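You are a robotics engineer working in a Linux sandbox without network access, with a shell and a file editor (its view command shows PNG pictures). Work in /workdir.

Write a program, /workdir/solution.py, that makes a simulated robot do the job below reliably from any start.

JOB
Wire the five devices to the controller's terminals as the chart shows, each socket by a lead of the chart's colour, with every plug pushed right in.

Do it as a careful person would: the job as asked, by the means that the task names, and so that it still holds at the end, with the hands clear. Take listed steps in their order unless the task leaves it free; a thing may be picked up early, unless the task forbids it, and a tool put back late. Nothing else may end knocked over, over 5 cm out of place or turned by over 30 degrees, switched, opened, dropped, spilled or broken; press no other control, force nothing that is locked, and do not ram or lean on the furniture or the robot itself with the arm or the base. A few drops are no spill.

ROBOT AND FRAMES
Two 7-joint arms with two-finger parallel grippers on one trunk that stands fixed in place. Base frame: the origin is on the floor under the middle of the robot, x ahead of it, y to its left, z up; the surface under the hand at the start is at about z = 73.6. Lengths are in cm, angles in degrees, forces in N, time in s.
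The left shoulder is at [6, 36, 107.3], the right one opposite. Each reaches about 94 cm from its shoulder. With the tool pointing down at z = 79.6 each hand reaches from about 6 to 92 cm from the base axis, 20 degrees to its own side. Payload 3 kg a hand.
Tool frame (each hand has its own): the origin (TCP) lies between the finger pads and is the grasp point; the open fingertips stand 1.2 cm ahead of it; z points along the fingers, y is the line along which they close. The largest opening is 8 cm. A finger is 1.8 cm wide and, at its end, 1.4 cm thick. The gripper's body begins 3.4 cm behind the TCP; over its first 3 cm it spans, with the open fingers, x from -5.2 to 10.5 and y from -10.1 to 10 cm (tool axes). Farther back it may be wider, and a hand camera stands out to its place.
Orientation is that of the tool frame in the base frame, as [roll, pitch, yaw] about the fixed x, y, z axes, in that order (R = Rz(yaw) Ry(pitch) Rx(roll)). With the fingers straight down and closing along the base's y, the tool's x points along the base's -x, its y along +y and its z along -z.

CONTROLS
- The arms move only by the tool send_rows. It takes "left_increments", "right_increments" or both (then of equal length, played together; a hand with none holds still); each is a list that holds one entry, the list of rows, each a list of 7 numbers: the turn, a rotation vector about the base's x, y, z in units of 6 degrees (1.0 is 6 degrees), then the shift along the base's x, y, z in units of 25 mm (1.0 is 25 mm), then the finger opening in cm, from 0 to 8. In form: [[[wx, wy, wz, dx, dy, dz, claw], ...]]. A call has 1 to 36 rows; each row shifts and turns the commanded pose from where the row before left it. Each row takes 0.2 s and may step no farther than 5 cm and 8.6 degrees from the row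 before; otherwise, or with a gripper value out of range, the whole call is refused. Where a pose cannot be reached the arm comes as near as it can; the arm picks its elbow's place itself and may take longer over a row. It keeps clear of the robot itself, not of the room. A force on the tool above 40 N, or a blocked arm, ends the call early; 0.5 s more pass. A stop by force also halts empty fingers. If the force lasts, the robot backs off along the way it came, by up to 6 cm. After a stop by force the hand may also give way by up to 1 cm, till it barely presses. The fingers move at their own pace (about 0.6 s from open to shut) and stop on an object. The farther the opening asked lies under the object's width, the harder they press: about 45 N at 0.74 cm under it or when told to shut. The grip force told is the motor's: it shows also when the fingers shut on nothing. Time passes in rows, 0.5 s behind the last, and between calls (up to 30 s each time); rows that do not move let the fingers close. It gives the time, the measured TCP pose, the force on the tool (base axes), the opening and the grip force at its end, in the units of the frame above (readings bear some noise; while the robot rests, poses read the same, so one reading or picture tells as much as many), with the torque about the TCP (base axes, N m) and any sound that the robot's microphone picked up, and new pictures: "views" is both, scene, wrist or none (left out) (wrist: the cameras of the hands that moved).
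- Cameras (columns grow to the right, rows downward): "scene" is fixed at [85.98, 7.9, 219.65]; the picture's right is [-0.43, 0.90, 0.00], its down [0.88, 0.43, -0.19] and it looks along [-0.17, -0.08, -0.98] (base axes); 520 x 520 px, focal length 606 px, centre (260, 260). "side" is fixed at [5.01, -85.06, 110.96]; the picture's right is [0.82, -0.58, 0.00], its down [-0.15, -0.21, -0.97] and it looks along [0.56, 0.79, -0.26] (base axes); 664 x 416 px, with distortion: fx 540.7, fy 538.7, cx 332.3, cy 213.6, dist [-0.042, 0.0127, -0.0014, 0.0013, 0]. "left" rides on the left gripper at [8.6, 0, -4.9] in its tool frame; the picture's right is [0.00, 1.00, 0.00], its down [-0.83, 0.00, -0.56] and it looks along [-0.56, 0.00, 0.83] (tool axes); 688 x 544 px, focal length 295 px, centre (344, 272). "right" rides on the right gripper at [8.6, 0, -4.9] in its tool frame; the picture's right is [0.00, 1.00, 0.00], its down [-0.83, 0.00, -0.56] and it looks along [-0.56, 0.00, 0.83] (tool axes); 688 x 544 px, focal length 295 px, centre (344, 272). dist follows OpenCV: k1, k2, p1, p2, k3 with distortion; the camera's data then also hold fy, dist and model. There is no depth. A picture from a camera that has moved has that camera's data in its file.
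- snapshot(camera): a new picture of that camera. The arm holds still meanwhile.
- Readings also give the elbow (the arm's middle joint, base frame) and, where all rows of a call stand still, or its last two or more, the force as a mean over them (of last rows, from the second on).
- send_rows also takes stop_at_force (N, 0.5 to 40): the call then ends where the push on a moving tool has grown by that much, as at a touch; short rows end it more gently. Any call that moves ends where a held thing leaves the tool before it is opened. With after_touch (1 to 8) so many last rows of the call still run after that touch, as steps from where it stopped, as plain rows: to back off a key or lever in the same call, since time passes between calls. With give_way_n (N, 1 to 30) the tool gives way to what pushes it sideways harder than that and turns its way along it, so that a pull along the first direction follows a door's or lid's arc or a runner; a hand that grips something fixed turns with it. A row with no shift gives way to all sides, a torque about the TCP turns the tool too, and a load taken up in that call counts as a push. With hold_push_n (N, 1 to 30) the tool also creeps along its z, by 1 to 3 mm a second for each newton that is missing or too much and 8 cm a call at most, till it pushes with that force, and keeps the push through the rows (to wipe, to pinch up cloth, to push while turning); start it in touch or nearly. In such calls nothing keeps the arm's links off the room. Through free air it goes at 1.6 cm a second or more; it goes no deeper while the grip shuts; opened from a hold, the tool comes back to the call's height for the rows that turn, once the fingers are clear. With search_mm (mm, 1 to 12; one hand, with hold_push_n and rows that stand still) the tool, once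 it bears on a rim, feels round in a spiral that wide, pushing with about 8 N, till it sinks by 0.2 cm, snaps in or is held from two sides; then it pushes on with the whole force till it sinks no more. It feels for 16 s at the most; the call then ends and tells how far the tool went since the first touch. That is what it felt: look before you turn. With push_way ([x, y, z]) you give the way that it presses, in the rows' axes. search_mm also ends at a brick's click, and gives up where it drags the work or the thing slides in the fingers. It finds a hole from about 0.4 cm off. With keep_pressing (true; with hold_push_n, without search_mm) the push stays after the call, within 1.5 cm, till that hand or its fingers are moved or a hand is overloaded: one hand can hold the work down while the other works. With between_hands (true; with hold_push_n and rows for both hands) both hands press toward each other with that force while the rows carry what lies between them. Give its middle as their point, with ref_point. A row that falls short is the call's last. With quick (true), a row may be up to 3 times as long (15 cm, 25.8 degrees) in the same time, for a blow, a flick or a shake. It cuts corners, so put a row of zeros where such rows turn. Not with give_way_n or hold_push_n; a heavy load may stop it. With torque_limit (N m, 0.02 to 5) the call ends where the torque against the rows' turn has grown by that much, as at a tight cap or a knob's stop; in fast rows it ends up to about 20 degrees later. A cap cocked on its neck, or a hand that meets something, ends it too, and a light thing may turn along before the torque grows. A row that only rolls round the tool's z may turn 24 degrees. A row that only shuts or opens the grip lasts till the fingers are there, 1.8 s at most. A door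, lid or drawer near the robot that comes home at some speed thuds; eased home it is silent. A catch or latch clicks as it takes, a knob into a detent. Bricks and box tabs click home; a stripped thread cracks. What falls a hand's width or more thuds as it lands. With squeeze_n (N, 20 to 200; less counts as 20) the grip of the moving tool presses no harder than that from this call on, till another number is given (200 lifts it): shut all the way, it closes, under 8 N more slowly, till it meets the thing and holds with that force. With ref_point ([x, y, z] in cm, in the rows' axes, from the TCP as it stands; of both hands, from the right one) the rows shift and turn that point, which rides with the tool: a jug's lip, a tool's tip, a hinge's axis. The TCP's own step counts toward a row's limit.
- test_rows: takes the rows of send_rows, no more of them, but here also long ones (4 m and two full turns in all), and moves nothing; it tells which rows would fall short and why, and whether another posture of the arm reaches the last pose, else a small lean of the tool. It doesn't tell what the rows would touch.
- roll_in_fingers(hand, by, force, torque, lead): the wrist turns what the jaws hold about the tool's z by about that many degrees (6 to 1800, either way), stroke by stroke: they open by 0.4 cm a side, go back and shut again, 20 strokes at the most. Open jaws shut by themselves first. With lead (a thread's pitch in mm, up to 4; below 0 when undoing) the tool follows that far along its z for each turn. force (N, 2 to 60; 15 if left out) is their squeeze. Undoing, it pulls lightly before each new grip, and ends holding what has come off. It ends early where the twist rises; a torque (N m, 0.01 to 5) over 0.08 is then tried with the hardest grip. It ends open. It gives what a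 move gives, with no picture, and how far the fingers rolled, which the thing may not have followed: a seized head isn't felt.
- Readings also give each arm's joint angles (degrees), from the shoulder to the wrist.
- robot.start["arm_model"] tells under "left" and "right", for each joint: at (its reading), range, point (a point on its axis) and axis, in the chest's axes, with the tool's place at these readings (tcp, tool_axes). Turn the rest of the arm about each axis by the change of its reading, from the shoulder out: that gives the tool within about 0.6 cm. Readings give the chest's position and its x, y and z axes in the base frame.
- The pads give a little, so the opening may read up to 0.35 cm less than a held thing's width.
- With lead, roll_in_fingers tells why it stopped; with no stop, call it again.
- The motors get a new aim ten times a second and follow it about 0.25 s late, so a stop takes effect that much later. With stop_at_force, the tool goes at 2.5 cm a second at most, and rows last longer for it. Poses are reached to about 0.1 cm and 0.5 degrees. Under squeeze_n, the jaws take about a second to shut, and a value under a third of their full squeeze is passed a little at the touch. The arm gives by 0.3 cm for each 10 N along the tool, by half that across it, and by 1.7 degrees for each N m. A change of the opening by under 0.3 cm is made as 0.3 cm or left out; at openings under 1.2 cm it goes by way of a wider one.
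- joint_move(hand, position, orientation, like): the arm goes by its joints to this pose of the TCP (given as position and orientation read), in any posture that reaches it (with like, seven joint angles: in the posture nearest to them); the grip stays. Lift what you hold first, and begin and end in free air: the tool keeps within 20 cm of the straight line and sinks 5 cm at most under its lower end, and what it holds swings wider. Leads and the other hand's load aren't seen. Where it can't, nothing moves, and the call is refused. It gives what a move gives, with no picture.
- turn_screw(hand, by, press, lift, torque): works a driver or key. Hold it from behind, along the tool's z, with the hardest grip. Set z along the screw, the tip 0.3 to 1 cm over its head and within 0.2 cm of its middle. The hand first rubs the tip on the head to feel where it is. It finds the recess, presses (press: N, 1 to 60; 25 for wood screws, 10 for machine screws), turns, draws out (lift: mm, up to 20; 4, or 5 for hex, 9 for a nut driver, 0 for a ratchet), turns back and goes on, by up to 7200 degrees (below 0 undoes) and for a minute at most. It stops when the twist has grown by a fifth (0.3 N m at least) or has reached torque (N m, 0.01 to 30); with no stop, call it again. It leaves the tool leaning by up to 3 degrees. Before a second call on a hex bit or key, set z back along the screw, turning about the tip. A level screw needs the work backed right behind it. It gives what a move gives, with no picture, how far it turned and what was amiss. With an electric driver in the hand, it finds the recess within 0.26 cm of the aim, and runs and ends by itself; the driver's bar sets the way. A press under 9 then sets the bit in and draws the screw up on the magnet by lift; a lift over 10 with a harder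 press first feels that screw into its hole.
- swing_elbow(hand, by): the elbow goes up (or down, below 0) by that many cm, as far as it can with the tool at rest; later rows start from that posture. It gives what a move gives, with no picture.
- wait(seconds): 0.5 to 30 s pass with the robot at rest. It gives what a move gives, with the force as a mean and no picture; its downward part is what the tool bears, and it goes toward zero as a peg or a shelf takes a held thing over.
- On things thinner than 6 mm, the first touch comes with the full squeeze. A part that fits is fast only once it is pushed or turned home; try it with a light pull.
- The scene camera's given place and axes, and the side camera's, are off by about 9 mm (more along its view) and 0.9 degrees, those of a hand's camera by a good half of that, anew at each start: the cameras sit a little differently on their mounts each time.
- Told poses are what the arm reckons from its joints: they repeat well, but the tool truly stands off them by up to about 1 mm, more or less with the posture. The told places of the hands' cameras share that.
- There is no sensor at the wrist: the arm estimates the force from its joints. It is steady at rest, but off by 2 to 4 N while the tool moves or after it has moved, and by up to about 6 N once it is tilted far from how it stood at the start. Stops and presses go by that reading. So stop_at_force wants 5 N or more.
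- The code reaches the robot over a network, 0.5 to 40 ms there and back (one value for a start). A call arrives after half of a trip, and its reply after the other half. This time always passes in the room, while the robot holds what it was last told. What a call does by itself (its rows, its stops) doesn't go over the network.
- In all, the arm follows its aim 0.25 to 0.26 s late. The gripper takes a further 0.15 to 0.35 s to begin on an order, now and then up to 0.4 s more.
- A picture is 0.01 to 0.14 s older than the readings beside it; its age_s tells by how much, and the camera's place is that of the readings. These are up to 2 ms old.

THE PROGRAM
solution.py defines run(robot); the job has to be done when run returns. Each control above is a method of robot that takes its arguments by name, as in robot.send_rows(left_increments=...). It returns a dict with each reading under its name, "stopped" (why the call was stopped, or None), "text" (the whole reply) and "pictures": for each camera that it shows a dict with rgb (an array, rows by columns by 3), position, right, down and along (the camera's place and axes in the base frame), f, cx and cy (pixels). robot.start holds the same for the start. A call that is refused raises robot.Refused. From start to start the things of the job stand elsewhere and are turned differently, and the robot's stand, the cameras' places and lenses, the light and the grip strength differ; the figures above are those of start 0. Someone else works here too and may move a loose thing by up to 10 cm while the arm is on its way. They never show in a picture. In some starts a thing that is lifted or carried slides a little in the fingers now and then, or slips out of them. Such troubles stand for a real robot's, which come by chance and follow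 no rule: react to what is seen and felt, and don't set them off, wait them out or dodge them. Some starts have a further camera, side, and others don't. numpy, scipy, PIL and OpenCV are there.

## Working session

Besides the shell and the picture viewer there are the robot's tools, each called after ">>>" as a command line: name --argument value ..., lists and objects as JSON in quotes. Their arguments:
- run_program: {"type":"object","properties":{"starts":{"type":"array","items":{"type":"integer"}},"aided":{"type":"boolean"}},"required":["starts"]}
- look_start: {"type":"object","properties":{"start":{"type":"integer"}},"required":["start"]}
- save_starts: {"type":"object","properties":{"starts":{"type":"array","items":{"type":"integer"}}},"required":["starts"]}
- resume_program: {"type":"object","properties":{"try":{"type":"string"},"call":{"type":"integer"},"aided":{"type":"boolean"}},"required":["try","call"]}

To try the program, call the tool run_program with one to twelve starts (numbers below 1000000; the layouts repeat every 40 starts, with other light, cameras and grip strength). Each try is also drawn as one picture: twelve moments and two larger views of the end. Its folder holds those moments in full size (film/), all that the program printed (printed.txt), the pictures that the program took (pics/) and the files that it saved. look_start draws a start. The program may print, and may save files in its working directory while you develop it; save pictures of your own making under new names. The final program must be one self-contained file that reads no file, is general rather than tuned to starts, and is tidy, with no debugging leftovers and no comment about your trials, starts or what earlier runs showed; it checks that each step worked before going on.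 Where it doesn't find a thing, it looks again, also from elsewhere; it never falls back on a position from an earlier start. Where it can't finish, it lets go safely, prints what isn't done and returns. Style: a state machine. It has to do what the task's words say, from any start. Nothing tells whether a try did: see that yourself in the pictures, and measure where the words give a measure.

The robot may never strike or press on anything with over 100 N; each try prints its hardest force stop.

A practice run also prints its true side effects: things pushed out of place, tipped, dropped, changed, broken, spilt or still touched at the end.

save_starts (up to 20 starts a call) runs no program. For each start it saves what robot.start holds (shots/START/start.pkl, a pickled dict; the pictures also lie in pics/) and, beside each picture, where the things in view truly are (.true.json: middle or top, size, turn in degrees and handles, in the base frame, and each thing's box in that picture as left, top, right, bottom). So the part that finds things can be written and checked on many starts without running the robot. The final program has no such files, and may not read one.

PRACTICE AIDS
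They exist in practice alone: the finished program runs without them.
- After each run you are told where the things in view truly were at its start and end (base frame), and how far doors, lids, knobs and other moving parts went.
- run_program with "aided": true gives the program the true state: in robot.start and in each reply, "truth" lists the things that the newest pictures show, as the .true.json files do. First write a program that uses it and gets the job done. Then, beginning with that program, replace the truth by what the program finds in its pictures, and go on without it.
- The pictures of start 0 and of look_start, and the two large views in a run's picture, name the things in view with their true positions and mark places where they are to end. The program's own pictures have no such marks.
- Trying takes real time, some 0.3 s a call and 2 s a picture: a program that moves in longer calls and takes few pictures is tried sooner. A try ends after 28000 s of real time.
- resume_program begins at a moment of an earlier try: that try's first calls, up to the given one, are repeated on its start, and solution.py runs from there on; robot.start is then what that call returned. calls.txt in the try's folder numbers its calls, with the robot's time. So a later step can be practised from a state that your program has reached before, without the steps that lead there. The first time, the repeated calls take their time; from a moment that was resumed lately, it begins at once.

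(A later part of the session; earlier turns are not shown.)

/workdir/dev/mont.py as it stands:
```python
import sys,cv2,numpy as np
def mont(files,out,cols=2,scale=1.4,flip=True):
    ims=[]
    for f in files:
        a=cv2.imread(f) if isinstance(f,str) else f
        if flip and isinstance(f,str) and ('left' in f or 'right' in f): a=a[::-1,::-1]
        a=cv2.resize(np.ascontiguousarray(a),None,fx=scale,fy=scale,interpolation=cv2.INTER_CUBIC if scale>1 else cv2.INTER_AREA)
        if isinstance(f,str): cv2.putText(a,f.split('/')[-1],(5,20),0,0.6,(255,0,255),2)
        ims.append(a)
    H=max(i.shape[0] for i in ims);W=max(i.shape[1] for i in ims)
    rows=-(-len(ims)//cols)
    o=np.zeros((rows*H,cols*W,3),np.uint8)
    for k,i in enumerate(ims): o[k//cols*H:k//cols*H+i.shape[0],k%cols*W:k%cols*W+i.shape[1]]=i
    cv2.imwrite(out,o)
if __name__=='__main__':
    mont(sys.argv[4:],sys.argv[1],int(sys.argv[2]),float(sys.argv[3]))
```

>>> run_program --starts '[0,1,2,5,6,8,9,10,13,14,20,23]'

```text
start 0: the program ran to its end; ended at 9 s after 5 calls; force stops 0; side effects: none; picture: runs/007_start0/film.png
truly, at the start (base frame, cm): red patch lead middle [48.2, 14.8, 73.9]; red plug middle [48.6, 4.9, 74.3], turned 120.0 degrees; red plug middle [51.9, 5.6, 74.3], turned 153.0 degrees; red patch lead middle [82.3, 28.0, 73.9]; red plug middle [80.7, 18.8, 74.3], turned -173.0 degrees; red plug middle [84.3, 17.7, 74.3], turned 157.0 degrees; yellow patch lead middle [53.1, 27.3, 73.9]; yellow plug middle [52.4, 18.3, 74.3], turned -165.0 degrees; yellow plug middle [54.3, 16.8, 74.3], turned 162.0 degrees; yellow patch lead middle [42.3, -31.0, 73.9]; yellow plug middle [42.7, -19.9, 74.3], turned 153.0 degrees; yellow plug middle [43.1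, -23.8, 74.8], turned 112.0 degrees; green patch lead middle [61.5, 35.8, 73.9]; green plug middle [57.6, 26.8, 74.3], turned -8.0 degrees; green plug middle [61.9, 25.5, 74.3], turned 165.0 degrees; green patch lead middle [54.9, -36.4, 73.9]
truly, at the end (base frame, cm): red patch lead middle [48.2, 14.8, 73.9]; red plug middle [48.6, 4.9, 74.3], turned 120.0 degrees; red plug middle [51.9, 5.6, 74.3], turned 153.0 degrees; red patch lead middle [82.3, 28.0, 73.9]; red plug middle [80.7, 18.8, 74.3], turned -173.0 degrees; red plug middle [84.3, 17.7, 74.3], turned 157.0 degrees; yellow patch lead middle [53.1, 27.3, 73.9]; yellow plug middle [52.4, 18.3, 74.3], turned -165.0 degrees; yellow plug middle [54.3, 16.8, 74.3], turned 162.0 degrees; yellow patch lead middle [42.3, -31.0, 73.9]; yellow plug middle [42.7, -19.9, 74.3], turned 153.0 degrees; yellow plug middle [43.1, -23.8, 74.8], turned 112.0 degrees; green patch lead middle [61.5, 35.8, 73.9]; green plug middle [57.6, 26.8, 74.3], turned -8.0 degrees; green plug middle [61.9, 25.5, 74.3], turned 165.0 degrees; green patch lead middle [54.9, -36.4, 73.9]

start 1: the program ran to its end; ended at 9 s after 5 calls; force stops 0; side effects: none; picture: runs/007_start1/film.png
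truly, at the start (base frame, cm): red patch lead middle [37.5, 19.6, 73.4]; red plug middle [37.9, 9.7, 73.8], turned 136.0 degrees; red plug middle [41.2, 10.4, 73.8], turned 65.0 degrees; red patch lead middle [63.0, 32.2, 73.4]; red plug middle [55.5, 25.4, 73.8], turned 114.0 degrees; red plug middle [58.1, 24.3, 73.8], turned 121.0 degrees; yellow patch lead middle [39.7, 32.4, 73.4]; yellow plug middle [39.9, 22.5, 73.8], turned 161.0 degrees; yellow plug middle [43.3, 23.1, 73.8], turned 173.0 degrees; yellow patch lead middle [48.1, -22.9, 73.4]; yellow plug middle [40.9, -16.2, 73.8], turned -154.0 degrees; yellow plug middle [43.5, -14.1, 73.8], turned 56.0 degrees; green patch lead middle [45.6, 34.7, 73.4]; green plug middle [46.2, 24.8, 73.8], turned 136.0 degrees; green plug middle [49.5, 25.5, 73.8], turned 64.0 degrees; green patch lead middle [53.1, -17.6, 73.5]
truly, at the end (base frame, cm): red patch lead middle [37.5, 19.6, 73.4]; red plug middle [37.9, 9.7, 73.8], turned 136.0 degrees; red plug middle [41.2, 10.4, 73.8], turned 65.0 degrees; red patch lead middle [63.0, 32.2, 73.4]; red plug middle [55.5, 25.4, 73.8], turned 114.0 degrees; red plug middle [58.1, 24.3, 73.8], turned 121.0 degrees; yellow patch lead middle [39.7, 32.4, 73.4]; yellow plug middle [39.9, 22.5, 73.8], turned 161.0 degrees; yellow plug middle [43.3, 23.1, 73.8], turned 173.0 degrees; yellow patch lead middle [48.1, -22.9, 73.4]; yellow plug middle [40.9, -16.2, 73.8], turned -154.0 degrees; yellow plug middle [43.5, -14.1, 73.8], turned 56.0 degrees; green patch lead middle [45.6, 34.7, 73.4]; green plug middle [46.2, 24.8, 73.8], turned 136.0 degrees; green plug middle [49.5, 25.5, 73.8], turned 64.0 degrees; green patch lead middle [53.1, -17.6, 73.5]

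start 2: the program crashed; ended at 0 s after 1 calls; force stops 0; side effects: none; picture: runs/007_start2/film.png
truly, at the start (base frame, cm): red patch lead middle [54.0, 26.4, 74.4]; red plug middle [48.6, 18.1, 74.7], turned 126.0 degrees; red plug middle [51.7, 16.8, 74.7], turned 8.0 degrees; red patch lead middle [71.6, 43.6, 74.7]; red plug middle [76.4, 34.7, 74.8], turned -48.0 degrees; red plug middle [79.3, 37.6, 74.7], turned 36.0 degrees; yellow patch lead middle [63.2, 34.7, 74.4]; yellow plug middle [59.1, 25.7, 74.7], turned 161.0 degrees; yellow plug middle [62.3, 24.8, 74.7], turned 151.0 degrees; yellow patch lead middle [51.5, -16.8, 74.4]; yellow plug middle [51.6, -6.4, 74.7], turned 148.0 degrees; yellow plug middle [55.2, -8.1, 74.7], turned 173.0 degrees; green patch lead middle [61.1, 43.3, 74.5]; green plug middle [57.0, 34.2, 74.7], turned -37.0 degrees; green plug middle [62.7, 33.6, 74.8], turned -90.0 degrees; green patch lead middle [62.6, -17.0, 74.4]
truly, at the end (base frame, cm): red patch lead middle [54.0, 26.4, 74.4]; red plug middle [48.6, 18.1, 74.7], turned 126.0 degrees; red plug middle [51.7, 16.8, 74.7], turned 8.0 degrees; red patch lead middle [71.6, 43.6, 74.7]; red plug middle [76.4, 34.7, 74.8], turned -48.0 degrees; red plug middle [79.3, 37.6, 74.7], turned 36.0 degrees; yellow patch lead middle [63.2, 34.7, 74.4]; yellow plug middle [59.1, 25.7, 74.7], turned 161.0 degrees; yellow plug middle [62.3, 24.8, 74.7], turned 151.0 degrees; yellow patch lead middle [51.5, -16.8, 74.4]; yellow plug middle [51.6, -6.4, 74.7], turned 148.0 degrees; yellow plug middle [55.2, -8.1, 74.7], turned 173.0 degrees; green patch lead middle [61.1, 43.3, 74.5]; green plug middle [57.0, 34.2, 74.7], turned -37.0 degrees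; green plug middle [62.7, 33.6, 74.8], turned -90.0 degrees; green patch lead middle [62.6, -17.0, 74.4]
T0 1799046535.7188103
Traceback (most recent call last):
  File "solution.py", line 53, in run
    g.go2(([x, y, z], tool(yaw, tilt)), ([x, -y, z], tool(-yaw, tilt)), views='wrist')
    ~~~~~^^^^^^^^^^^^^^^^^^^^^^^^^^^^^^^^^^^^^^^^^^^^^^^^^^^^^^^^^^^^^^^^^^^^^^^^^^^^^
  File "solution.py", line 45, in go2
    s.last = s.r.send_rows(**{h + '_increments': [[[*map(float, w / n / 6), *map(float, d / n / 2.5), s.claw[h]]] * n + [[0] * 6 + [s.claw[h]]] * 2] for h, (w, d) in plan.items()}, **k)
             ~~~~~~~~~~~~~^^^^^^^^^^^^^^^^^^^^^^^^^^^^^^^^^^^^^^^^^^^^^^^^^^^^^^^^^^^^^^^^^^^^^^^^^^^^^^^^^^^^^^^^^^^^^^^^^^^^^^^^^^^^^^^^^^^^^^^^^^^^^^^^^^^^^^^^^^^^^^^^^^^^^^^^^^^^^^^
Refused: 8.02 is not a number from 0 to 8

start 5: the program ran to its end; ended at 10 s after 5 calls; force stops 0; side effects: none; picture: runs/007_start5/film.png
truly, at the start (base frame, cm): red patch lead middle [44.7, 18.4, 75.3]; red plug middle [42.9, 9.5, 75.6], turned -12.0 degrees; red plug middle [46.1, 8.4, 75.6], turned 155.0 degrees; red patch lead middle [67.9, 33.2, 75.3]; red plug middle [61.8, 25.3, 75.6], turned 49.0 degrees; red plug middle [64.8, 23.7, 75.6], turned 111.0 degrees; yellow patch lead middle [37.9, 20.0, 75.3]; yellow plug middle [33.3, 11.2, 75.6], turned 140.0 degrees; yellow plug middle [36.5, 10.1, 75.6], turned 144.0 degrees; yellow patch lead middle [47.3, -25.8, 75.3]; yellow plug middle [46.9, -15.9, 75.6], turned 153.0 degrees; yellow plug middle [50.3, -16.3, 75.6], turned 134.0 degrees; green patch lead middle [44.5, 36.6, 75.3]; green plug middle [44.6, 27.7, 75.6], turned -144.0 degrees; green plug middle [48.5, 26.7, 75.6], turned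 151.0 degrees; green patch lead middle [37.1, -27.5, 75.3]
truly, at the end (base frame, cm): red patch lead middle [44.7, 18.4, 75.3]; red plug middle [42.9, 9.5, 75.6], turned -12.0 degrees; red plug middle [46.1, 8.4, 75.6], turned 155.0 degrees; red patch lead middle [67.9, 33.2, 75.3]; red plug middle [61.8, 25.3, 75.6], turned 49.0 degrees; red plug middle [64.8, 23.7, 75.6], turned 111.0 degrees; yellow patch lead middle [37.9, 20.0, 75.3]; yellow plug middle [33.3, 11.2, 75.6], turned 140.0 degrees; yellow plug middle [36.5, 10.1, 75.6], turned 144.0 degrees; yellow patch lead middle [47.3, -25.8, 75.3]; yellow plug middle [46.9, -15.9, 75.6], turned 153.0 degrees; yellow plug middle [50.3, -16.3, 75.6], turned 134.0 degrees; green patch lead middle [44.5, 36.6, 75.3]; green plug middle [44.6, 27.7, 75.6], turned -144.0 degrees; green plug middle [48.5, 26.7, 75.6], turned 151.0 degrees; green patch lead middle [37.1, -27.5, 75.3]

start 6: the program ran to its end; ended at 10 s after 5 calls; force stops 0; side effects: none; picture: runs/007_start6/film.png
truly, at the start (base frame, cm): red patch lead middle [34.7, 7.2, 73.3]; red plug middle [35.1, -2.9, 73.6], turned 42.0 degrees; red plug middle [36.9, -1.6, 73.6], turned 172.0 degrees; red patch lead middle [60.9, 31.1, 73.3]; red plug middle [56.8, 22.2, 73.6], turned 139.0 degrees; red plug middle [60.1, 21.3, 73.6], turned 0.0 degrees; yellow patch lead middle [33.7, 5.7, 73.6]; yellow plug middle [41.4, -2.3, 73.7], turned -91.0 degrees; yellow plug middle [43.7, 7.5, 73.7], turned -74.0 degrees; yellow patch lead middle [38.3, -45.9, 73.3]; yellow plug middle [38.9, -36.1, 73.6], turned -1.0 degrees; yellow plug middle [42.2, -36.9, 73.6], turned -10.0 degrees; green patch lead middle [45.2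, 19.2, 73.3]; green plug middle [44.7, 10.0, 73.6], turned 16.0 degrees; green plug middle [47.8, 9.3, 73.6], turned 19.0 degrees; green patch lead middle [44.3, -34.7, 73.3]
truly, at the end (base frame, cm): red patch lead middle [34.7, 7.2, 73.3]; red plug middle [35.1, -2.9, 73.6], turned 42.0 degrees; red plug middle [36.9, -1.6, 73.6], turned 172.0 degrees; red patch lead middle [60.9, 31.1, 73.3]; red plug middle [56.8, 22.2, 73.6], turned 139.0 degrees; red plug middle [60.1, 21.3, 73.6], turned 0.0 degrees; yellow patch lead middle [33.7, 5.7, 73.6]; yellow plug middle [41.4, -2.3, 73.7], turned -91.0 degrees; yellow plug middle [43.7, 7.5, 73.7], turned -74.0 degrees; yellow patch lead middle [38.3, -45.9, 73.3]; yellow plug middle [38.9, -36.1, 73.6], turned -1.0 degrees; yellow plug middle [42.2, -36.9, 73.6], turned -10.0 degrees; green patch lead middle [45.2, 19.2, 73.3]; green plug middle [44.7, 10.0, 73.6], turned 16.0 degrees; green plug middle [47.8, 9.3, 73.6], turned 19.0 degrees; green patch lead middle [44.3, -34.7, 73.3]

start 8: the program ran to its end; ended at 9 s after 5 calls; force stops 0; side effects: none; picture: runs/007_start8/film.png
truly, at the start (base frame, cm): red patch lead middle [47.9, 2.9, 73.6]; red plug middle [47.4, -6.4, 73.9], turned 168.0 degrees; red plug middle [49.4, -7.0, 73.9], turned 8.0 degrees; red patch lead middle [69.4, 14.1, 73.6]; red plug middle [62.4, 7.1, 73.9], turned 70.0 degrees; red plug middle [65.2, 5.2, 73.9], turned -17.0 degrees; yellow patch lead middle [38.6, 12.5, 73.6]; yellow plug middle [35.2, 2.9, 73.9], turned 161.0 degrees; yellow plug middle [40.3, 2.7, 73.9], turned 170.0 degrees; yellow patch lead middle [41.6, -36.5, 73.6]; yellow plug middle [44.2, -27.1, 73.9], turned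 143.0 degrees; yellow plug middle [47.3, -28.5, 73.9], turned 139.0 degrees; green patch lead middle [61.7, 16.9, 73.6]; green plug middle [52.2, 17.1, 73.9], turned 103.0 degrees; green plug middle [52.1, 13.7, 73.9], turned -19.0 degrees; green patch lead middle [28.2, -38.5, 73.6]
truly, at the end (base frame, cm): red patch lead middle [47.9, 2.9, 73.6]; red plug middle [47.4, -6.4, 73.9], turned 168.0 degrees; red plug middle [49.4, -7.0, 73.9], turned 8.0 degrees; red patch lead middle [69.4, 14.1, 73.6]; red plug middle [62.4, 7.1, 73.9], turned 70.0 degrees; red plug middle [65.2, 5.2, 73.9], turned -17.0 degrees; yellow patch lead middle [38.6, 12.5, 73.6]; yellow plug middle [35.2, 2.9, 73.9], turned 161.0 degrees; yellow plug middle [40.3, 2.7, 73.9], turned 170.0 degrees; yellow patch lead middle [41.6, -36.5, 73.6]; yellow plug middle [44.2, -27.1, 73.9], turned 143.0 degrees; yellow plug middle [47.3, -28.5, 73.9], turned 139.0 degrees; green patch lead middle [61.7, 16.9, 73.6]; green plug middle [52.2, 17.1, 73.9], turned 103.0 degrees; green plug middle [52.1, 13.7, 73.9], turned -19.0 degrees; green patch lead middle [28.2, -38.5, 73.6]

start 9: the program ran to its end; ended at 9 s after 5 calls; force stops 0; side effects: none; picture: runs/007_start9/film.png
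truly, at the start (base frame, cm): red patch lead middle [44.8, 20.9, 74.3]; red plug middle [45.4, 11.1, 74.6], turned 161.0 degrees; red plug middle [48.7, 11.9, 74.6], turned 32.0 degrees; red patch lead middle [66.3, 42.7, 74.3]; red plug middle [65.6, 33.0, 74.6], turned -18.0 degrees; red plug middle [71.4, 34.4, 74.6], turned 128.0 degrees; yellow patch lead middle [53.7, 23.4, 74.9]; yellow plug middle [55.3, 17.1, 74.6], turned -21.0 degrees; yellow plug middle [58.5, 16.1, 74.6], turned -15.0 degrees; yellow patch lead middle [44.5, -19.3, 74.3]; yellow plug middle [46.6, -9.9, 74.6], turned -28.0 degrees; yellow plug middle [51.4, -11.6, 74.6], turned -32.0 degrees; green patch lead middle [48.8, 33.0, 74.3]; green plug middle [50.6, 23.3, 74.6], turned -168.0 degrees; green plug middle [53.8, 24.5, 74.6], turned 22.0 degrees; green patch lead middle [51.3, -33.9, 74.4]
truly, at the end (base frame, cm): red patch lead middle [44.8, 20.9, 74.3]; red plug middle [45.4, 11.1, 74.6], turned 161.0 degrees; red plug middle [48.7, 11.9, 74.6], turned 32.0 degrees; red patch lead middle [66.3, 42.7, 74.3]; red plug middle [65.6, 33.0, 74.6], turned -18.0 degrees; red plug middle [71.4, 34.4, 74.6], turned 128.0 degrees; yellow patch lead middle [53.7, 23.4, 74.9]; yellow plug middle [55.3, 17.1, 74.6], turned -21.0 degrees; yellow plug middle [58.5, 16.1, 74.6], turned -15.0 degrees; yellow patch lead middle [44.5, -19.3, 74.3]; yellow plug middle [46.6, -9.9, 74.6], turned -28.0 degrees; yellow plug middle [51.4, -11.6, 74.6], turned -32.0 degrees; green patch lead middle [48.8, 33.0, 74.3]; green plug middle [50.6, 23.3, 74.6], turned -168.0 degrees; green plug middle [53.8, 24.5, 74.6], turned 22.0 degrees; green patch lead middle [51.3, -33.9, 74.4]

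start 10: the program ran to its end; ended at 10 s after 5 calls; force stops 0; side effects: none; picture: runs/007_start10/film.png
truly, at the start (base frame, cm): red patch lead middle [57.7, 6.5, 75.2]; red plug middle [52.1, 0.1, 75.5], turned -33.0 degrees; red plug middle [51.8, -2.4, 75.5], turned -42.0 degrees; red patch lead middle [76.1, 15.7, 75.5]; red plug middle [77.8, 4.9, 75.5], turned 18.0 degrees; red plug middle [84.0, 9.6, 75.5], turned -137.0 degrees; yellow patch lead middle [46.3, 10.7, 75.2]; yellow plug middle [44.3, -0.1, 75.5], turned 88.0 degrees; yellow plug middle [50.6, 2.3, 75.5], turned -177.0 degrees; yellow patch lead middle [42.0, -29.2, 75.2]; yellow plug middle [46.9, -21.3, 75.5], turned -6.0 degrees; yellow plug middle [49.0, -25.8, 75.5], turned 173.0 degrees; green patch lead middle [63.5, 25.4, 75.2]; green plug middle [57.7, 15.9, 75.5], turned 12.0 degrees; green plug middle [66.1, 15.8, 75.5], turned -1.0 degrees; green patch lead middle [45.1, -49.1, 75.2]
truly, at the end (base frame, cm): red patch lead middle [57.7, 6.5, 75.2]; red plug middle [52.1, 0.1, 75.5], turned -33.0 degrees; red plug middle [51.8, -2.4, 75.5], turned -42.0 degrees; red patch lead middle [76.1, 15.7, 75.5]; red plug middle [77.8, 4.9, 75.5], turned 18.0 degrees; red plug middle [84.0, 9.6, 75.5], turned -137.0 degrees; yellow patch lead middle [46.3, 10.7, 75.2]; yellow plug middle [44.3, -0.1, 75.5], turned 88.0 degrees; yellow plug middle [50.6, 2.3, 75.5], turned -177.0 degrees; yellow patch lead middle [42.0, -29.2, 75.2]; yellow plug middle [46.9, -21.3, 75.5], turned -6.0 degrees; yellow plug middle [49.0, -25.8, 75.5], turned 173.0 degrees; green patch lead middle [63.5, 25.4, 75.2]; green plug middle [57.7, 15.9, 75.5], turned 12.0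 degrees; green plug middle [66.1, 15.8, 75.5], turned -1.0 degrees; green patch lead middle [45.1, -49.1, 75.2]

start 13: the program crashed; ended at 0 s after 1 calls; force stops 0; side effects: none; picture: runs/007_start13/film.png
truly, at the start (base frame, cm): red patch lead middle [60.5, 27.2, 74.8]; red plug middle [57.0, 18.0, 75.2], turned 146.0 degrees; red plug middle [60.3, 17.4, 75.2], turned -7.0 degrees; red patch lead middle [73.3, 49.2, 74.8]; red plug middle [77.4, 40.7, 75.2], turned -138.0 degrees; red plug middle [80.9, 42.3, 75.2], turned -179.0 degrees; yellow patch lead middle [64.7, 35.8, 74.9]; yellow plug middle [60.0, 27.1, 75.2], turned -108.0 degrees; yellow plug middle [63.2, 26.1, 75.2], turned -20.0 degrees; yellow patch lead middle [56.6, -22.7, 74.8]; yellow plug middle [53.1, -12.6, 75.2], turned -178.0 degrees; yellow plug middle [62.1, -13.9, 75.2], turned -17.0 degrees; green patch lead middle [63.9, 48.2, 74.8]; green plug middle [57.1, 41.5, 75.2], turned 150.0 degrees; green plug middle [60.4, 38.6, 75.2], turned 152.0 degrees; green patch lead middle [72.9, -18.8, 74.8]
truly, at the end (base frame, cm): red patch lead middle [60.5, 27.2, 74.8]; red plug middle [57.0, 18.0, 75.2], turned 146.0 degrees; red plug middle [60.3, 17.4, 75.2], turned -7.0 degrees; red patch lead middle [73.3, 49.2, 74.8]; red plug middle [77.4, 40.7, 75.2], turned -138.0 degrees; red plug middle [80.9, 42.3, 75.2], turned -179.0 degrees; yellow patch lead middle [64.7, 35.8, 74.9]; yellow plug middle [60.0, 27.1, 75.2], turned -108.0 degrees; yellow plug middle [63.2, 26.1, 75.2], turned -20.0 degrees; yellow patch lead middle [56.6, -22.7, 74.8]; yellow plug middle [53.1, -12.6, 75.2], turned -178.0 degrees; yellow plug middle [62.1,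 -13.9, 75.2], turned -17.0 degrees; green patch lead middle [63.9, 48.2, 74.8]; green plug middle [57.1, 41.5, 75.2], turned 150.0 degrees; green plug middle [60.4, 38.6, 75.2], turned 152.0 degrees; green patch lead middle [72.9, -18.8, 74.8]
T0 1799046548.4483643
Traceback (most recent call last):
  File "solution.py", line 53, in run
    g.go2(([x, y, z], tool(yaw, tilt)), ([x, -y, z], tool(-yaw, tilt)), views='wrist')
    ~~~~~^^^^^^^^^^^^^^^^^^^^^^^^^^^^^^^^^^^^^^^^^^^^^^^^^^^^^^^^^^^^^^^^^^^^^^^^^^^^^
  File "solution.py", line 45, in go2
    s.last = s.r.send_rows(**{h + '_increments': [[[*map(float, w / n / 6), *map(float, d / n / 2.5), s.claw[h]]] * n + [[0] * 6 + [s.claw[h]]] * 2] for h, (w, d) in plan.items()}, **k)
             ~~~~~~~~~~~~~^^^^^^^^^^^^^^^^^^^^^^^^^^^^^^^^^^^^^^^^^^^^^^^^^^^^^^^^^^^^^^^^^^^^^^^^^^^^^^^^^^^^^^^^^^^^^^^^^^^^^^^^^^^^^^^^^^^^^^^^^^^^^^^^^^^^^^^^^^^^^^^^^^^^^^^^^^^^^^^
Refused: 8.02 is not a number from 0 to 8

start 14: the program crashed; ended at 0 s after 1 calls; force stops 0; side effects: none; picture: runs/007_start14/film.png
truly, at the start (base frame, cm): red patch lead middle [40.0, 8.2, 75.1]; red plug middle [35.1, 0.4, 75.4], turned -19.0 degrees; red plug middle [38.7, -2.2, 75.4], turned 147.0 degrees; red patch lead middle [63.0, 18.4, 75.1]; red plug middle [63.7, 8.5, 75.4], turned 136.0 degrees; red plug middle [67.0, 9.3, 75.4], turned 114.0 degrees; yellow patch lead middle [44.9, 5.2, 75.1]; yellow plug middle [44.4, -4.9, 75.4], turned 22.0 degrees; yellow plug middle [49.7, -3.1, 75.4], turned -142.0 degrees; yellow patch lead middle [29.6, -38.9, 75.1]; yellow plug middle [21.5, -34.4, 75.4], turned 8.0 degrees; yellow plug middle [26.6, -27.8, 75.4], turned 33.0 degrees; green patch lead middle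 [50.7, 16.3, 75.1]; green plug middle [45.2, 7.5, 75.4], turned -177.0 degrees; green plug middle [52.4, 5.9, 75.4], turned 169.0 degrees; green patch lead middle [35.3, -35.2, 75.1]
truly, at the end (base frame, cm): red patch lead middle [40.0, 8.2, 75.1]; red plug middle [35.1, 0.4, 75.4], turned -19.0 degrees; red plug middle [38.7, -2.2, 75.4], turned 147.0 degrees; red patch lead middle [63.0, 18.4, 75.1]; red plug middle [63.7, 8.5, 75.4], turned 136.0 degrees; red plug middle [67.0, 9.3, 75.4], turned 114.0 degrees; yellow patch lead middle [44.9, 5.2, 75.1]; yellow plug middle [44.4, -4.9, 75.4], turned 22.0 degrees; yellow plug middle [49.7, -3.1, 75.4], turned -142.0 degrees; yellow patch lead middle [29.6, -38.9, 75.1]; yellow plug middle [21.5, -34.4, 75.4], turned 8.0 degrees; yellow plug middle [26.6, -27.8, 75.4], turned 33.0 degrees; green patch lead middle [50.7, 16.3, 75.1]; green plug middle [45.2, 7.5, 75.4], turned -177.0 degrees; green plug middle [52.4, 5.9, 75.4], turned 169.0 degrees; green patch lead middle [35.3, -35.2, 75.1]
T0 1799046496.7860823
Traceback (most recent call last):
  File "solution.py", line 53, in run
    g.go2(([x, y, z], tool(yaw, tilt)), ([x, -y, z], tool(-yaw, tilt)), views='wrist')
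    ~~~~~^^^^^^^^^^^^^^^^^^^^^^^^^^^^^^^^^^^^^^^^^^^^^^^^^^^^^^^^^^^^^^^^^^^^^^^^^^^^^
  File "solution.py", line 45, in go2
    s.last = s.r.send_rows(**{h + '_increments': [[[*map(float, w / n / 6), *map(float, d / n / 2.5), s.claw[h]]] * n + [[0] * 6 + [s.claw[h]]] * 2] for h, (w, d) in plan.items()}, **k)
             ~~~~~~~~~~~~~^^^^^^^^^^^^^^^^^^^^^^^^^^^^^^^^^^^^^^^^^^^^^^^^^^^^^^^^^^^^^^^^^^^^^^^^^^^^^^^^^^^^^^^^^^^^^^^^^^^^^^^^^^^^^^^^^^^^^^^^^^^^^^^^^^^^^^^^^^^^^^^^^^^^^^^^^^^^^^^
Refused: 8.01 is not a number from 0 to 8

start 20: the program ran to its end; ended at 10 s after 5 calls; force stops 0; side effects: none; picture: runs/007_start20/film.png
truly, at the start (base frame, cm): red patch lead middle [35.8, 50.3, 74.0]; red plug middle [34.6, 37.8, 74.2], turned -179.0 degrees; red plug middle [45.0, 46.8, 74.3], turned -2.0 degrees; red patch lead middle [61.8, 61.8, 73.9]; red plug middle [62.2, 52.3, 74.2], turned -160.0 degrees; red plug middle [67.3, 53.2, 74.2], turned -139.0 degrees; yellow patch lead middle [48.1, 41.0, 74.5]; yellow plug middle [50.2, 36.3, 74.2], turned 150.0 degrees; yellow plug middle [53.5, 35.4, 74.2], turned 163.0 degrees; yellow patch lead middle [58.3, 1.2, 73.9]; yellow plug middle [55.1, 8.5, 74.2], turned -141.0 degrees; yellow plug middle [57.6, 10.8, 74.2], turned 46.0 degrees; green patch lead middle [42.9, 53.1, 73.9]; green plug middle [49.1, 44.1, 74.2], turned 54.0 degrees; green plug middle [51.6, 49.9, 74.2], turned -121.0 degrees; green patch lead middle [44.6, -6.1, 73.9]
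truly, at the end (base frame, cm): red patch lead middle [35.8, 50.3, 74.0]; red plug middle [34.6, 37.8, 74.2], turned -179.0 degrees; red plug middle [45.0, 46.8, 74.3], turned -2.0 degrees; red patch lead middle [61.8, 61.8, 73.9]; red plug middle [62.2, 52.3, 74.2], turned -160.0 degrees; red plug middle [67.3, 53.2, 74.2], turned -139.0 degrees; yellow patch lead middle [48.1, 41.0, 74.5]; yellow plug middle [50.2, 36.3, 74.2], turned 150.0 degrees; yellow plug middle [53.5, 35.4, 74.2], turned 163.0 degrees; yellow patch lead middle [58.3, 1.2, 73.9]; yellow plug middle [55.1, 8.5, 74.2], turned -141.0 degrees; yellow plug middle [57.6, 10.8, 74.2], turned 46.0 degrees; green patch lead middle [42.9, 53.1, 73.9]; green plug middle [49.1, 44.1, 74.2], turned 54.0 degrees; green plug middle [51.6, 49.9, 74.2], turned -121.0 degrees; green patch lead middle [44.6, -6.1, 73.9]

start 23: the program ran to its end; ended at 9 s after 5 calls; force stops 0; side effects: none; picture: runs/007_start23/film.png
truly, at the start (base frame, cm): red patch lead middle [60.8, 6.9, 73.7]; red plug middle [54.9, -0.8, 73.8], turned -29.0 degrees; red plug middle [57.9, -2.5, 73.8], turned -29.0 degrees; red patch lead middle [86.3, 18.1, 73.5]; red plug middle [82.1, 8.8, 73.8], turned -2.0 degrees; red plug middle [88.2, 8.0, 73.8], turned 168.0 degrees; yellow patch lead middle [52.7, 10.3, 73.5]; yellow plug middle [44.8, 4.0, 73.8], turned 143.0 degrees; yellow plug middle [51.5, -0.5, 73.8], turned 156.0 degrees; yellow patch lead middle [42.4, -45.9, 73.5]; yellow plug middle [37.3, -37.5, 73.8], turned -148.0 degrees; yellow plug middle [39.3, -36.6, 73.8], turned -168.0 degrees; green patch lead middle [64.0, 18.6, 73.5]; green plug middle [61.4, 8.5, 73.8], turned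 143.0 degrees; green plug middle [67.8, 9.3, 73.8], turned -173.0 degrees; green patch lead middle [49.1, -31.0, 73.5]
truly, at the end (base frame, cm): red patch lead middle [60.8, 6.9, 73.7]; red plug middle [54.9, -0.8, 73.8], turned -29.0 degrees; red plug middle [57.9, -2.5, 73.8], turned -29.0 degrees; red patch lead middle [86.3, 18.1, 73.5]; red plug middle [82.1, 8.8, 73.8], turned -2.0 degrees; red plug middle [88.2, 8.0, 73.8], turned 168.0 degrees; yellow patch lead middle [52.7, 10.3, 73.5]; yellow plug middle [44.8, 4.0, 73.8], turned 143.0 degrees; yellow plug middle [51.5, -0.5, 73.8], turned 156.0 degrees; yellow patch lead middle [42.4, -45.9, 73.5]; yellow plug middle [37.3, -37.5, 73.8], turned -148.0 degrees; yellow plug middle [39.3, -36.6, 73.8], turned -168.0 degrees; green patch lead middle [64.0, 18.6, 73.5]; green plug middle [61.4, 8.5, 73.8], turned 143.0 degrees; green plug middle [67.8, 9.3, 73.8], turned -173.0 degrees; green patch lead middle [49.1, -31.0, 73.5]
```

```bash
cd /workdir; grep -H -E "^T[01]" runs/007*/printed.txt | tr '\n' ' '; cat runs/007_start0/printed.txt | cut -c1-250; ls runs/007_start0/pics; python3 dev/mont.py tmp/a.png 4 0.7 $(for d in runs/007*; do ls $d/pics/*_left.png | sed -n 3p; done)
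```

```text
runs/007_start0/printed.txt:T0 1799046532.4834886 runs/007_start0/printed.txt:T1 1799046540.367153 runs/007_start1/printed.txt:T0 1799046517.697302 runs/007_start1/printed.txt:T1 1799046526.1484363 runs/007_start10/printed.txt:T0 1799046529.4198463 runs/007_start10/printed.txt:T1 1799046537.6248982 runs/007_start13/printed.txt:T0 1799046548.4483643 runs/007_start14/printed.txt:T0 1799046496.7860823 runs/007_start2/printed.txt:T0 1799046535.7188103 runs/007_start20/printed.txt:T0 1799046514.8753674 runs/007_start20/printed.txt:T1 1799046523.562714 runs/007_start23/printed.txt:T0 1799046484.38147 runs/007_start23/printed.txt:T1 1799046492.9039402 runs/007_start5/printed.txt:T0 1799046495.552983 runs/007_start5/printed.txt:T1 1799046504.6315053 runs/007_start6/printed.txt:T0 1799046516.4309678 runs/007_start6/printed.txt:T1 1799046524.7997425 runs/007_start8/printed.txt:T0 1799046496.2423286 runs/007_start8/printed.txt:T1 1799046504.42633 runs/007_start9/printed.txt:T0 1799046559.7306728 runs/007_start9/printed.txt:T1 1799046567.3847904 T0 1799046532.4834886
2.0 [40.0, 17.04, 105.99] [-179.8, 9.9, -179.8] [39.98, -17.04, 106.02] [180.0, 9.9, 179.9] None []
3.5 [39.96, 16.98, 94.01] [179.8, 15.0, 164.7] [39.98, -16.99, 93.95] [-179.9, 15.2, -164.8] None []
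5.1 [40.01, 25.99, 87.95] [-179.9, 15.1, 145.0] [40.03, -26.0, 88.0] [179.8, 14.9, -145.0] None []
7.4 [44.94, 24.03, 102.07] [179.7, -25.0, -179.8] [44.93, -23.97, 102.09] [-179.7, -25.1, -179.9] None []
9.3 [62.04, 34.02, 102.03] [-180.0, -25.1, -180.0] [62.07, -34.03, 101.95] [179.9, -24.8, 179.8] None []
T1 1799046540.367153
                                                                                                                                                                                                                                                          
000_left.json
000_left.png
000_right.json
000_right.png
000_scene.json
000_scene.png
000_side.json
000_side.png
001_left.json
001_left.png
001_right.json
001_right.png
002_left.json
002_left.png
002_right.json
002_right.png
003_left.json
003_left.png
003_right.json
003_right.png
005_left.json
005_left.png
005_right.json
005_right.png
006_left.json
006_left.png
006_right.json
006_right.png
```

View /workdir/tmp/a.png

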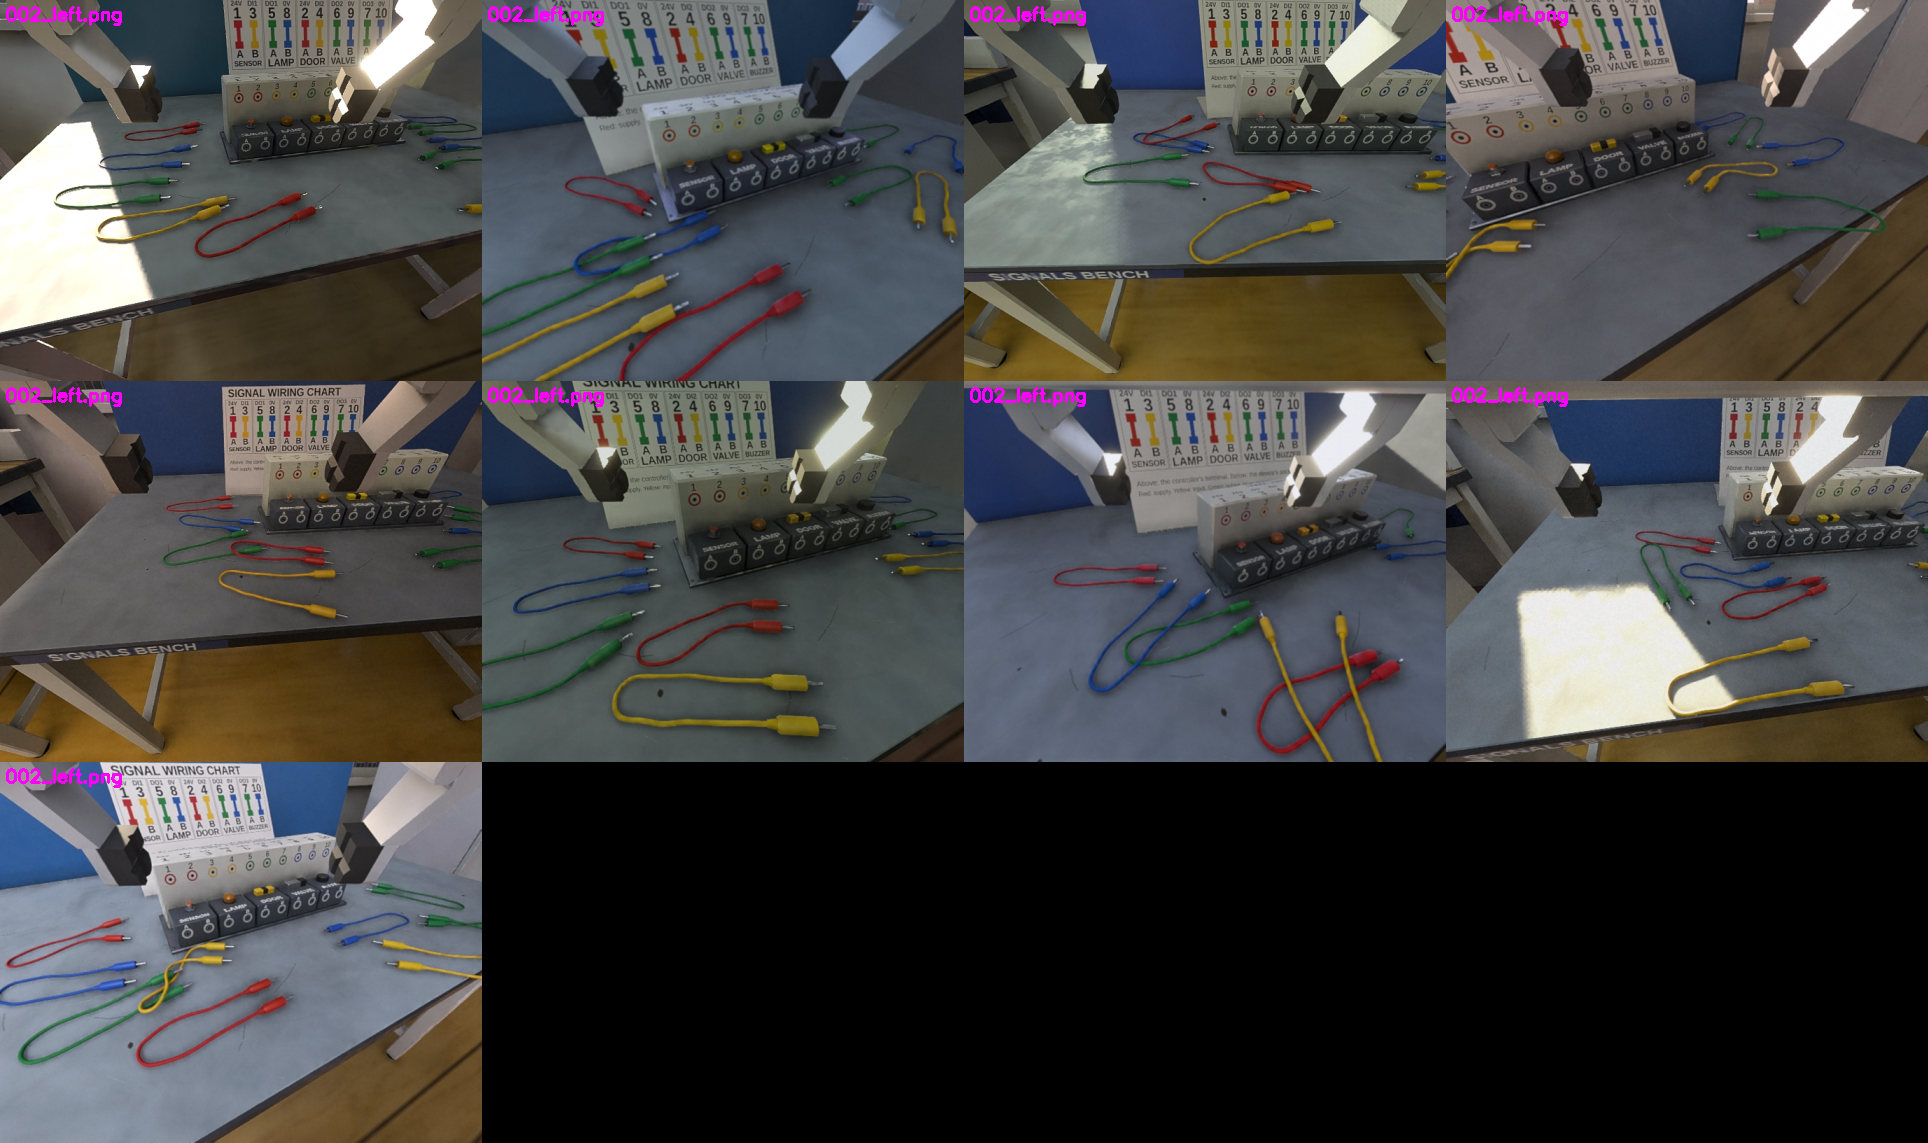

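```bash
cd /workdir; mkdir -p src; cat > src/p0_head.py <<'E'
"""Wires five devices to a controller with ten patch leads.

Lengths are in cm and angles in degrees. Most of the work is done in the bench
frame: its origin lies on the bench under the middle of the devices' front, x
points into the sockets, y to the left and z up.
"""
import math
from dataclasses import dataclass, field

import cv2
import numpy as np
from scipy import ndimage
from scipy.optimize import least_squares
from scipy.spatial import cKDTree
from scipy.spatial.transform import Rotation

HANDS = ("left", "right")
SIDE = {"left": 1, "right": -1}
OTHER = {"left": "right", "right": "left"}
RED, YELLOW, GREEN, BLUE = range(4)
COLOUR_NAMES = ("red", "yellow", "green", "blue")
DEVICES = ("SENSOR", "LAMP", "DOOR", "VALVE", "BUZZER")
DEVICE_ROW, TERMINAL_ROW = 0, 1

# The wiring chart: for each device socket, from the left, its terminal and colour.
CHART = ((1, RED), (3, YELLOW), (5, GREEN), (8, BLUE), (2, RED),
         (4, YELLOW), (6, GREEN), (9, BLUE), (7, GREEN), (10, BLUE))
TERMINAL_COLOURS = [colour for _, colour in sorted(CHART)]

# Nominal sizes of the equipment; its true scale is measured.
BENCH_HEIGHT = 74.0
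PITCH = 3.7
ROW_DEPTH = (0.0, 6.5)
ROW_HEIGHT = (3.3, 10.1)
RING_RADII = (0.62, 0.95)
HOLE_RADIUS = 0.27

DOWN = np.diag([-1.0, 1.0, -1.0])
UP = np.array([0.0, 0.0, 1.0])


def turn(axis, degrees):
    return Rotation.from_euler(axis, degrees, degrees=True).as_matrix()


def tool_axes(yaw=0.0, tilt=0.0):
    """Fingers down with the camera behind them, facing `yaw`; `tilt` swings them ahead."""
    return turn("z", yaw) @ turn("y", -tilt) @ DOWN


def heading(yaw):
    return np.array([math.cos(math.radians(yaw)), math.sin(math.radians(yaw)), 0.0])


def wrap(degrees):
    return (degrees + 180.0) % 360.0 - 180.0


def length(vectors):
    return np.linalg.norm(vectors, axis=-1)


def sample(image, u, v):
    """Bilinear values of an image at columns `u` and rows `v`; zero outside it."""
    u, v = np.asarray(u, np.float32), np.asarray(v, np.float32)
    rows = u.shape[0] if u.ndim > 1 else 1
    values = cv2.remap(image, u.reshape(rows, -1), v.reshape(rows, -1), cv2.INTER_LINEAR)
    return values.reshape(u.shape + image.shape[2:])


class Camera:
    """A pinhole camera with its picture; the columns of `axes` are right, down and along."""

    def __init__(self, rgb, position, axes, focal, centre):
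        self.rgb, self.position, self.axes = rgb, position, axes
        self.focal, self.centre = focal, centre

    @classmethod
    def of(cls, picture):
        axes = np.column_stack([picture[key] for key in ("right", "down", "along")])
        return cls(np.ascontiguousarray(picture["rgb"], np.uint8),
                   np.array(picture["position"], float), Rotation.from_matrix(axes).as_matrix(),
                   picture["f"], np.array([picture["cx"], picture["cy"]]) - 0.5)

    def placed(self, position, axes):
        return Camera(self.rgb, position, axes, self.focal, self.centre)

    def corrected(self, mount):
        """The camera shifted and turned on its mount, in its own axes."""
        spin = Rotation.from_rotvec(mount[3:], degrees=True).as_matrix()
        return self.placed(self.position + self.axes @ mount[:3], self.axes @ spin)

    def project(self, points):
        local = (points - self.position) @ self.axes
        return self.centre + self.focal * local[..., :2] / np.maximum(local[..., 2:], 0.1)

    def sees(self, points, margin=0.0):
        pixels = self.project(points)
        size = np.array(self.rgb.shape[1::-1]) - 1
        return np.all((pixels >= margin) & (pixels <= size - margin), axis=-1)

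    def rays(self, pixels):
        plane = (np.asarray(pixels, float) - self.centre) / self.focal
        return plane @ self.axes[:, :2].T + self.axes[:, 2]

    def at_height(self, pixels, height):
        rays = self.rays(pixels)
        return self.position + rays * (height - self.position[2]) / np.minimum(rays[..., 2:], -1e-3)

    def read(self, image, points):
        pixels = self.project(points)
        return sample(image, pixels[..., 0], pixels[..., 1])
E
cat > dev/util.py <<'E'
import json,glob,cv2,numpy as np,sys,os
sys.path.insert(0,'/workdir/dev')
from mont import mont
def load_src(*parts):
    ns={'__name__':'sol'}
    import types; m=types.ModuleType('sol'); sys.modules['sol']=m
    for f in sorted(glob.glob('/workdir/src/p*.py')):
        exec(compile(open(f).read(),f,'exec'),m.__dict__)
    return m
def pic(f):
    d=json.load(open(f[:-4]+'.json')); d['rgb']=cv2.imread(f)[...,::-1]; return d
E
python3 - <<'E'
import sys; sys.path.insert(0,'/workdir/dev')
from util import *
S=load_src()
ims=[]
for f,P in (('runs/003_start0/pics/016_left.png',[63.68,-6.01,76.87]),('runs/003_start0/pics/008_left.png',[70.67,1.28,83.93]),('runs/003_start0/pics/010_left.png',[69.76,-17.77,83.9])):
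    c=S.Camera.of(pic(f)); g=np.arange(-2.5,2.5,.01); Z,Y=np.meshgrid(-g,-g,indexing='ij')
    pts=np.array(P)+Y[...,None]*S.heading(87.1)+Z[...,None]*S.UP
    o=np.ascontiguousarray(c.read(c.rgb,pts)[...,::-1]); o=cv2.convertScaleAbs(o,alpha=1.5)
    for k in range(0,500,50): cv2.line(o,(k,245),(k,255),(255,0,255))
    ims.append(o)
mont(ims,'tmp/a.png',3,1)
E
```

```text
(no output)
```

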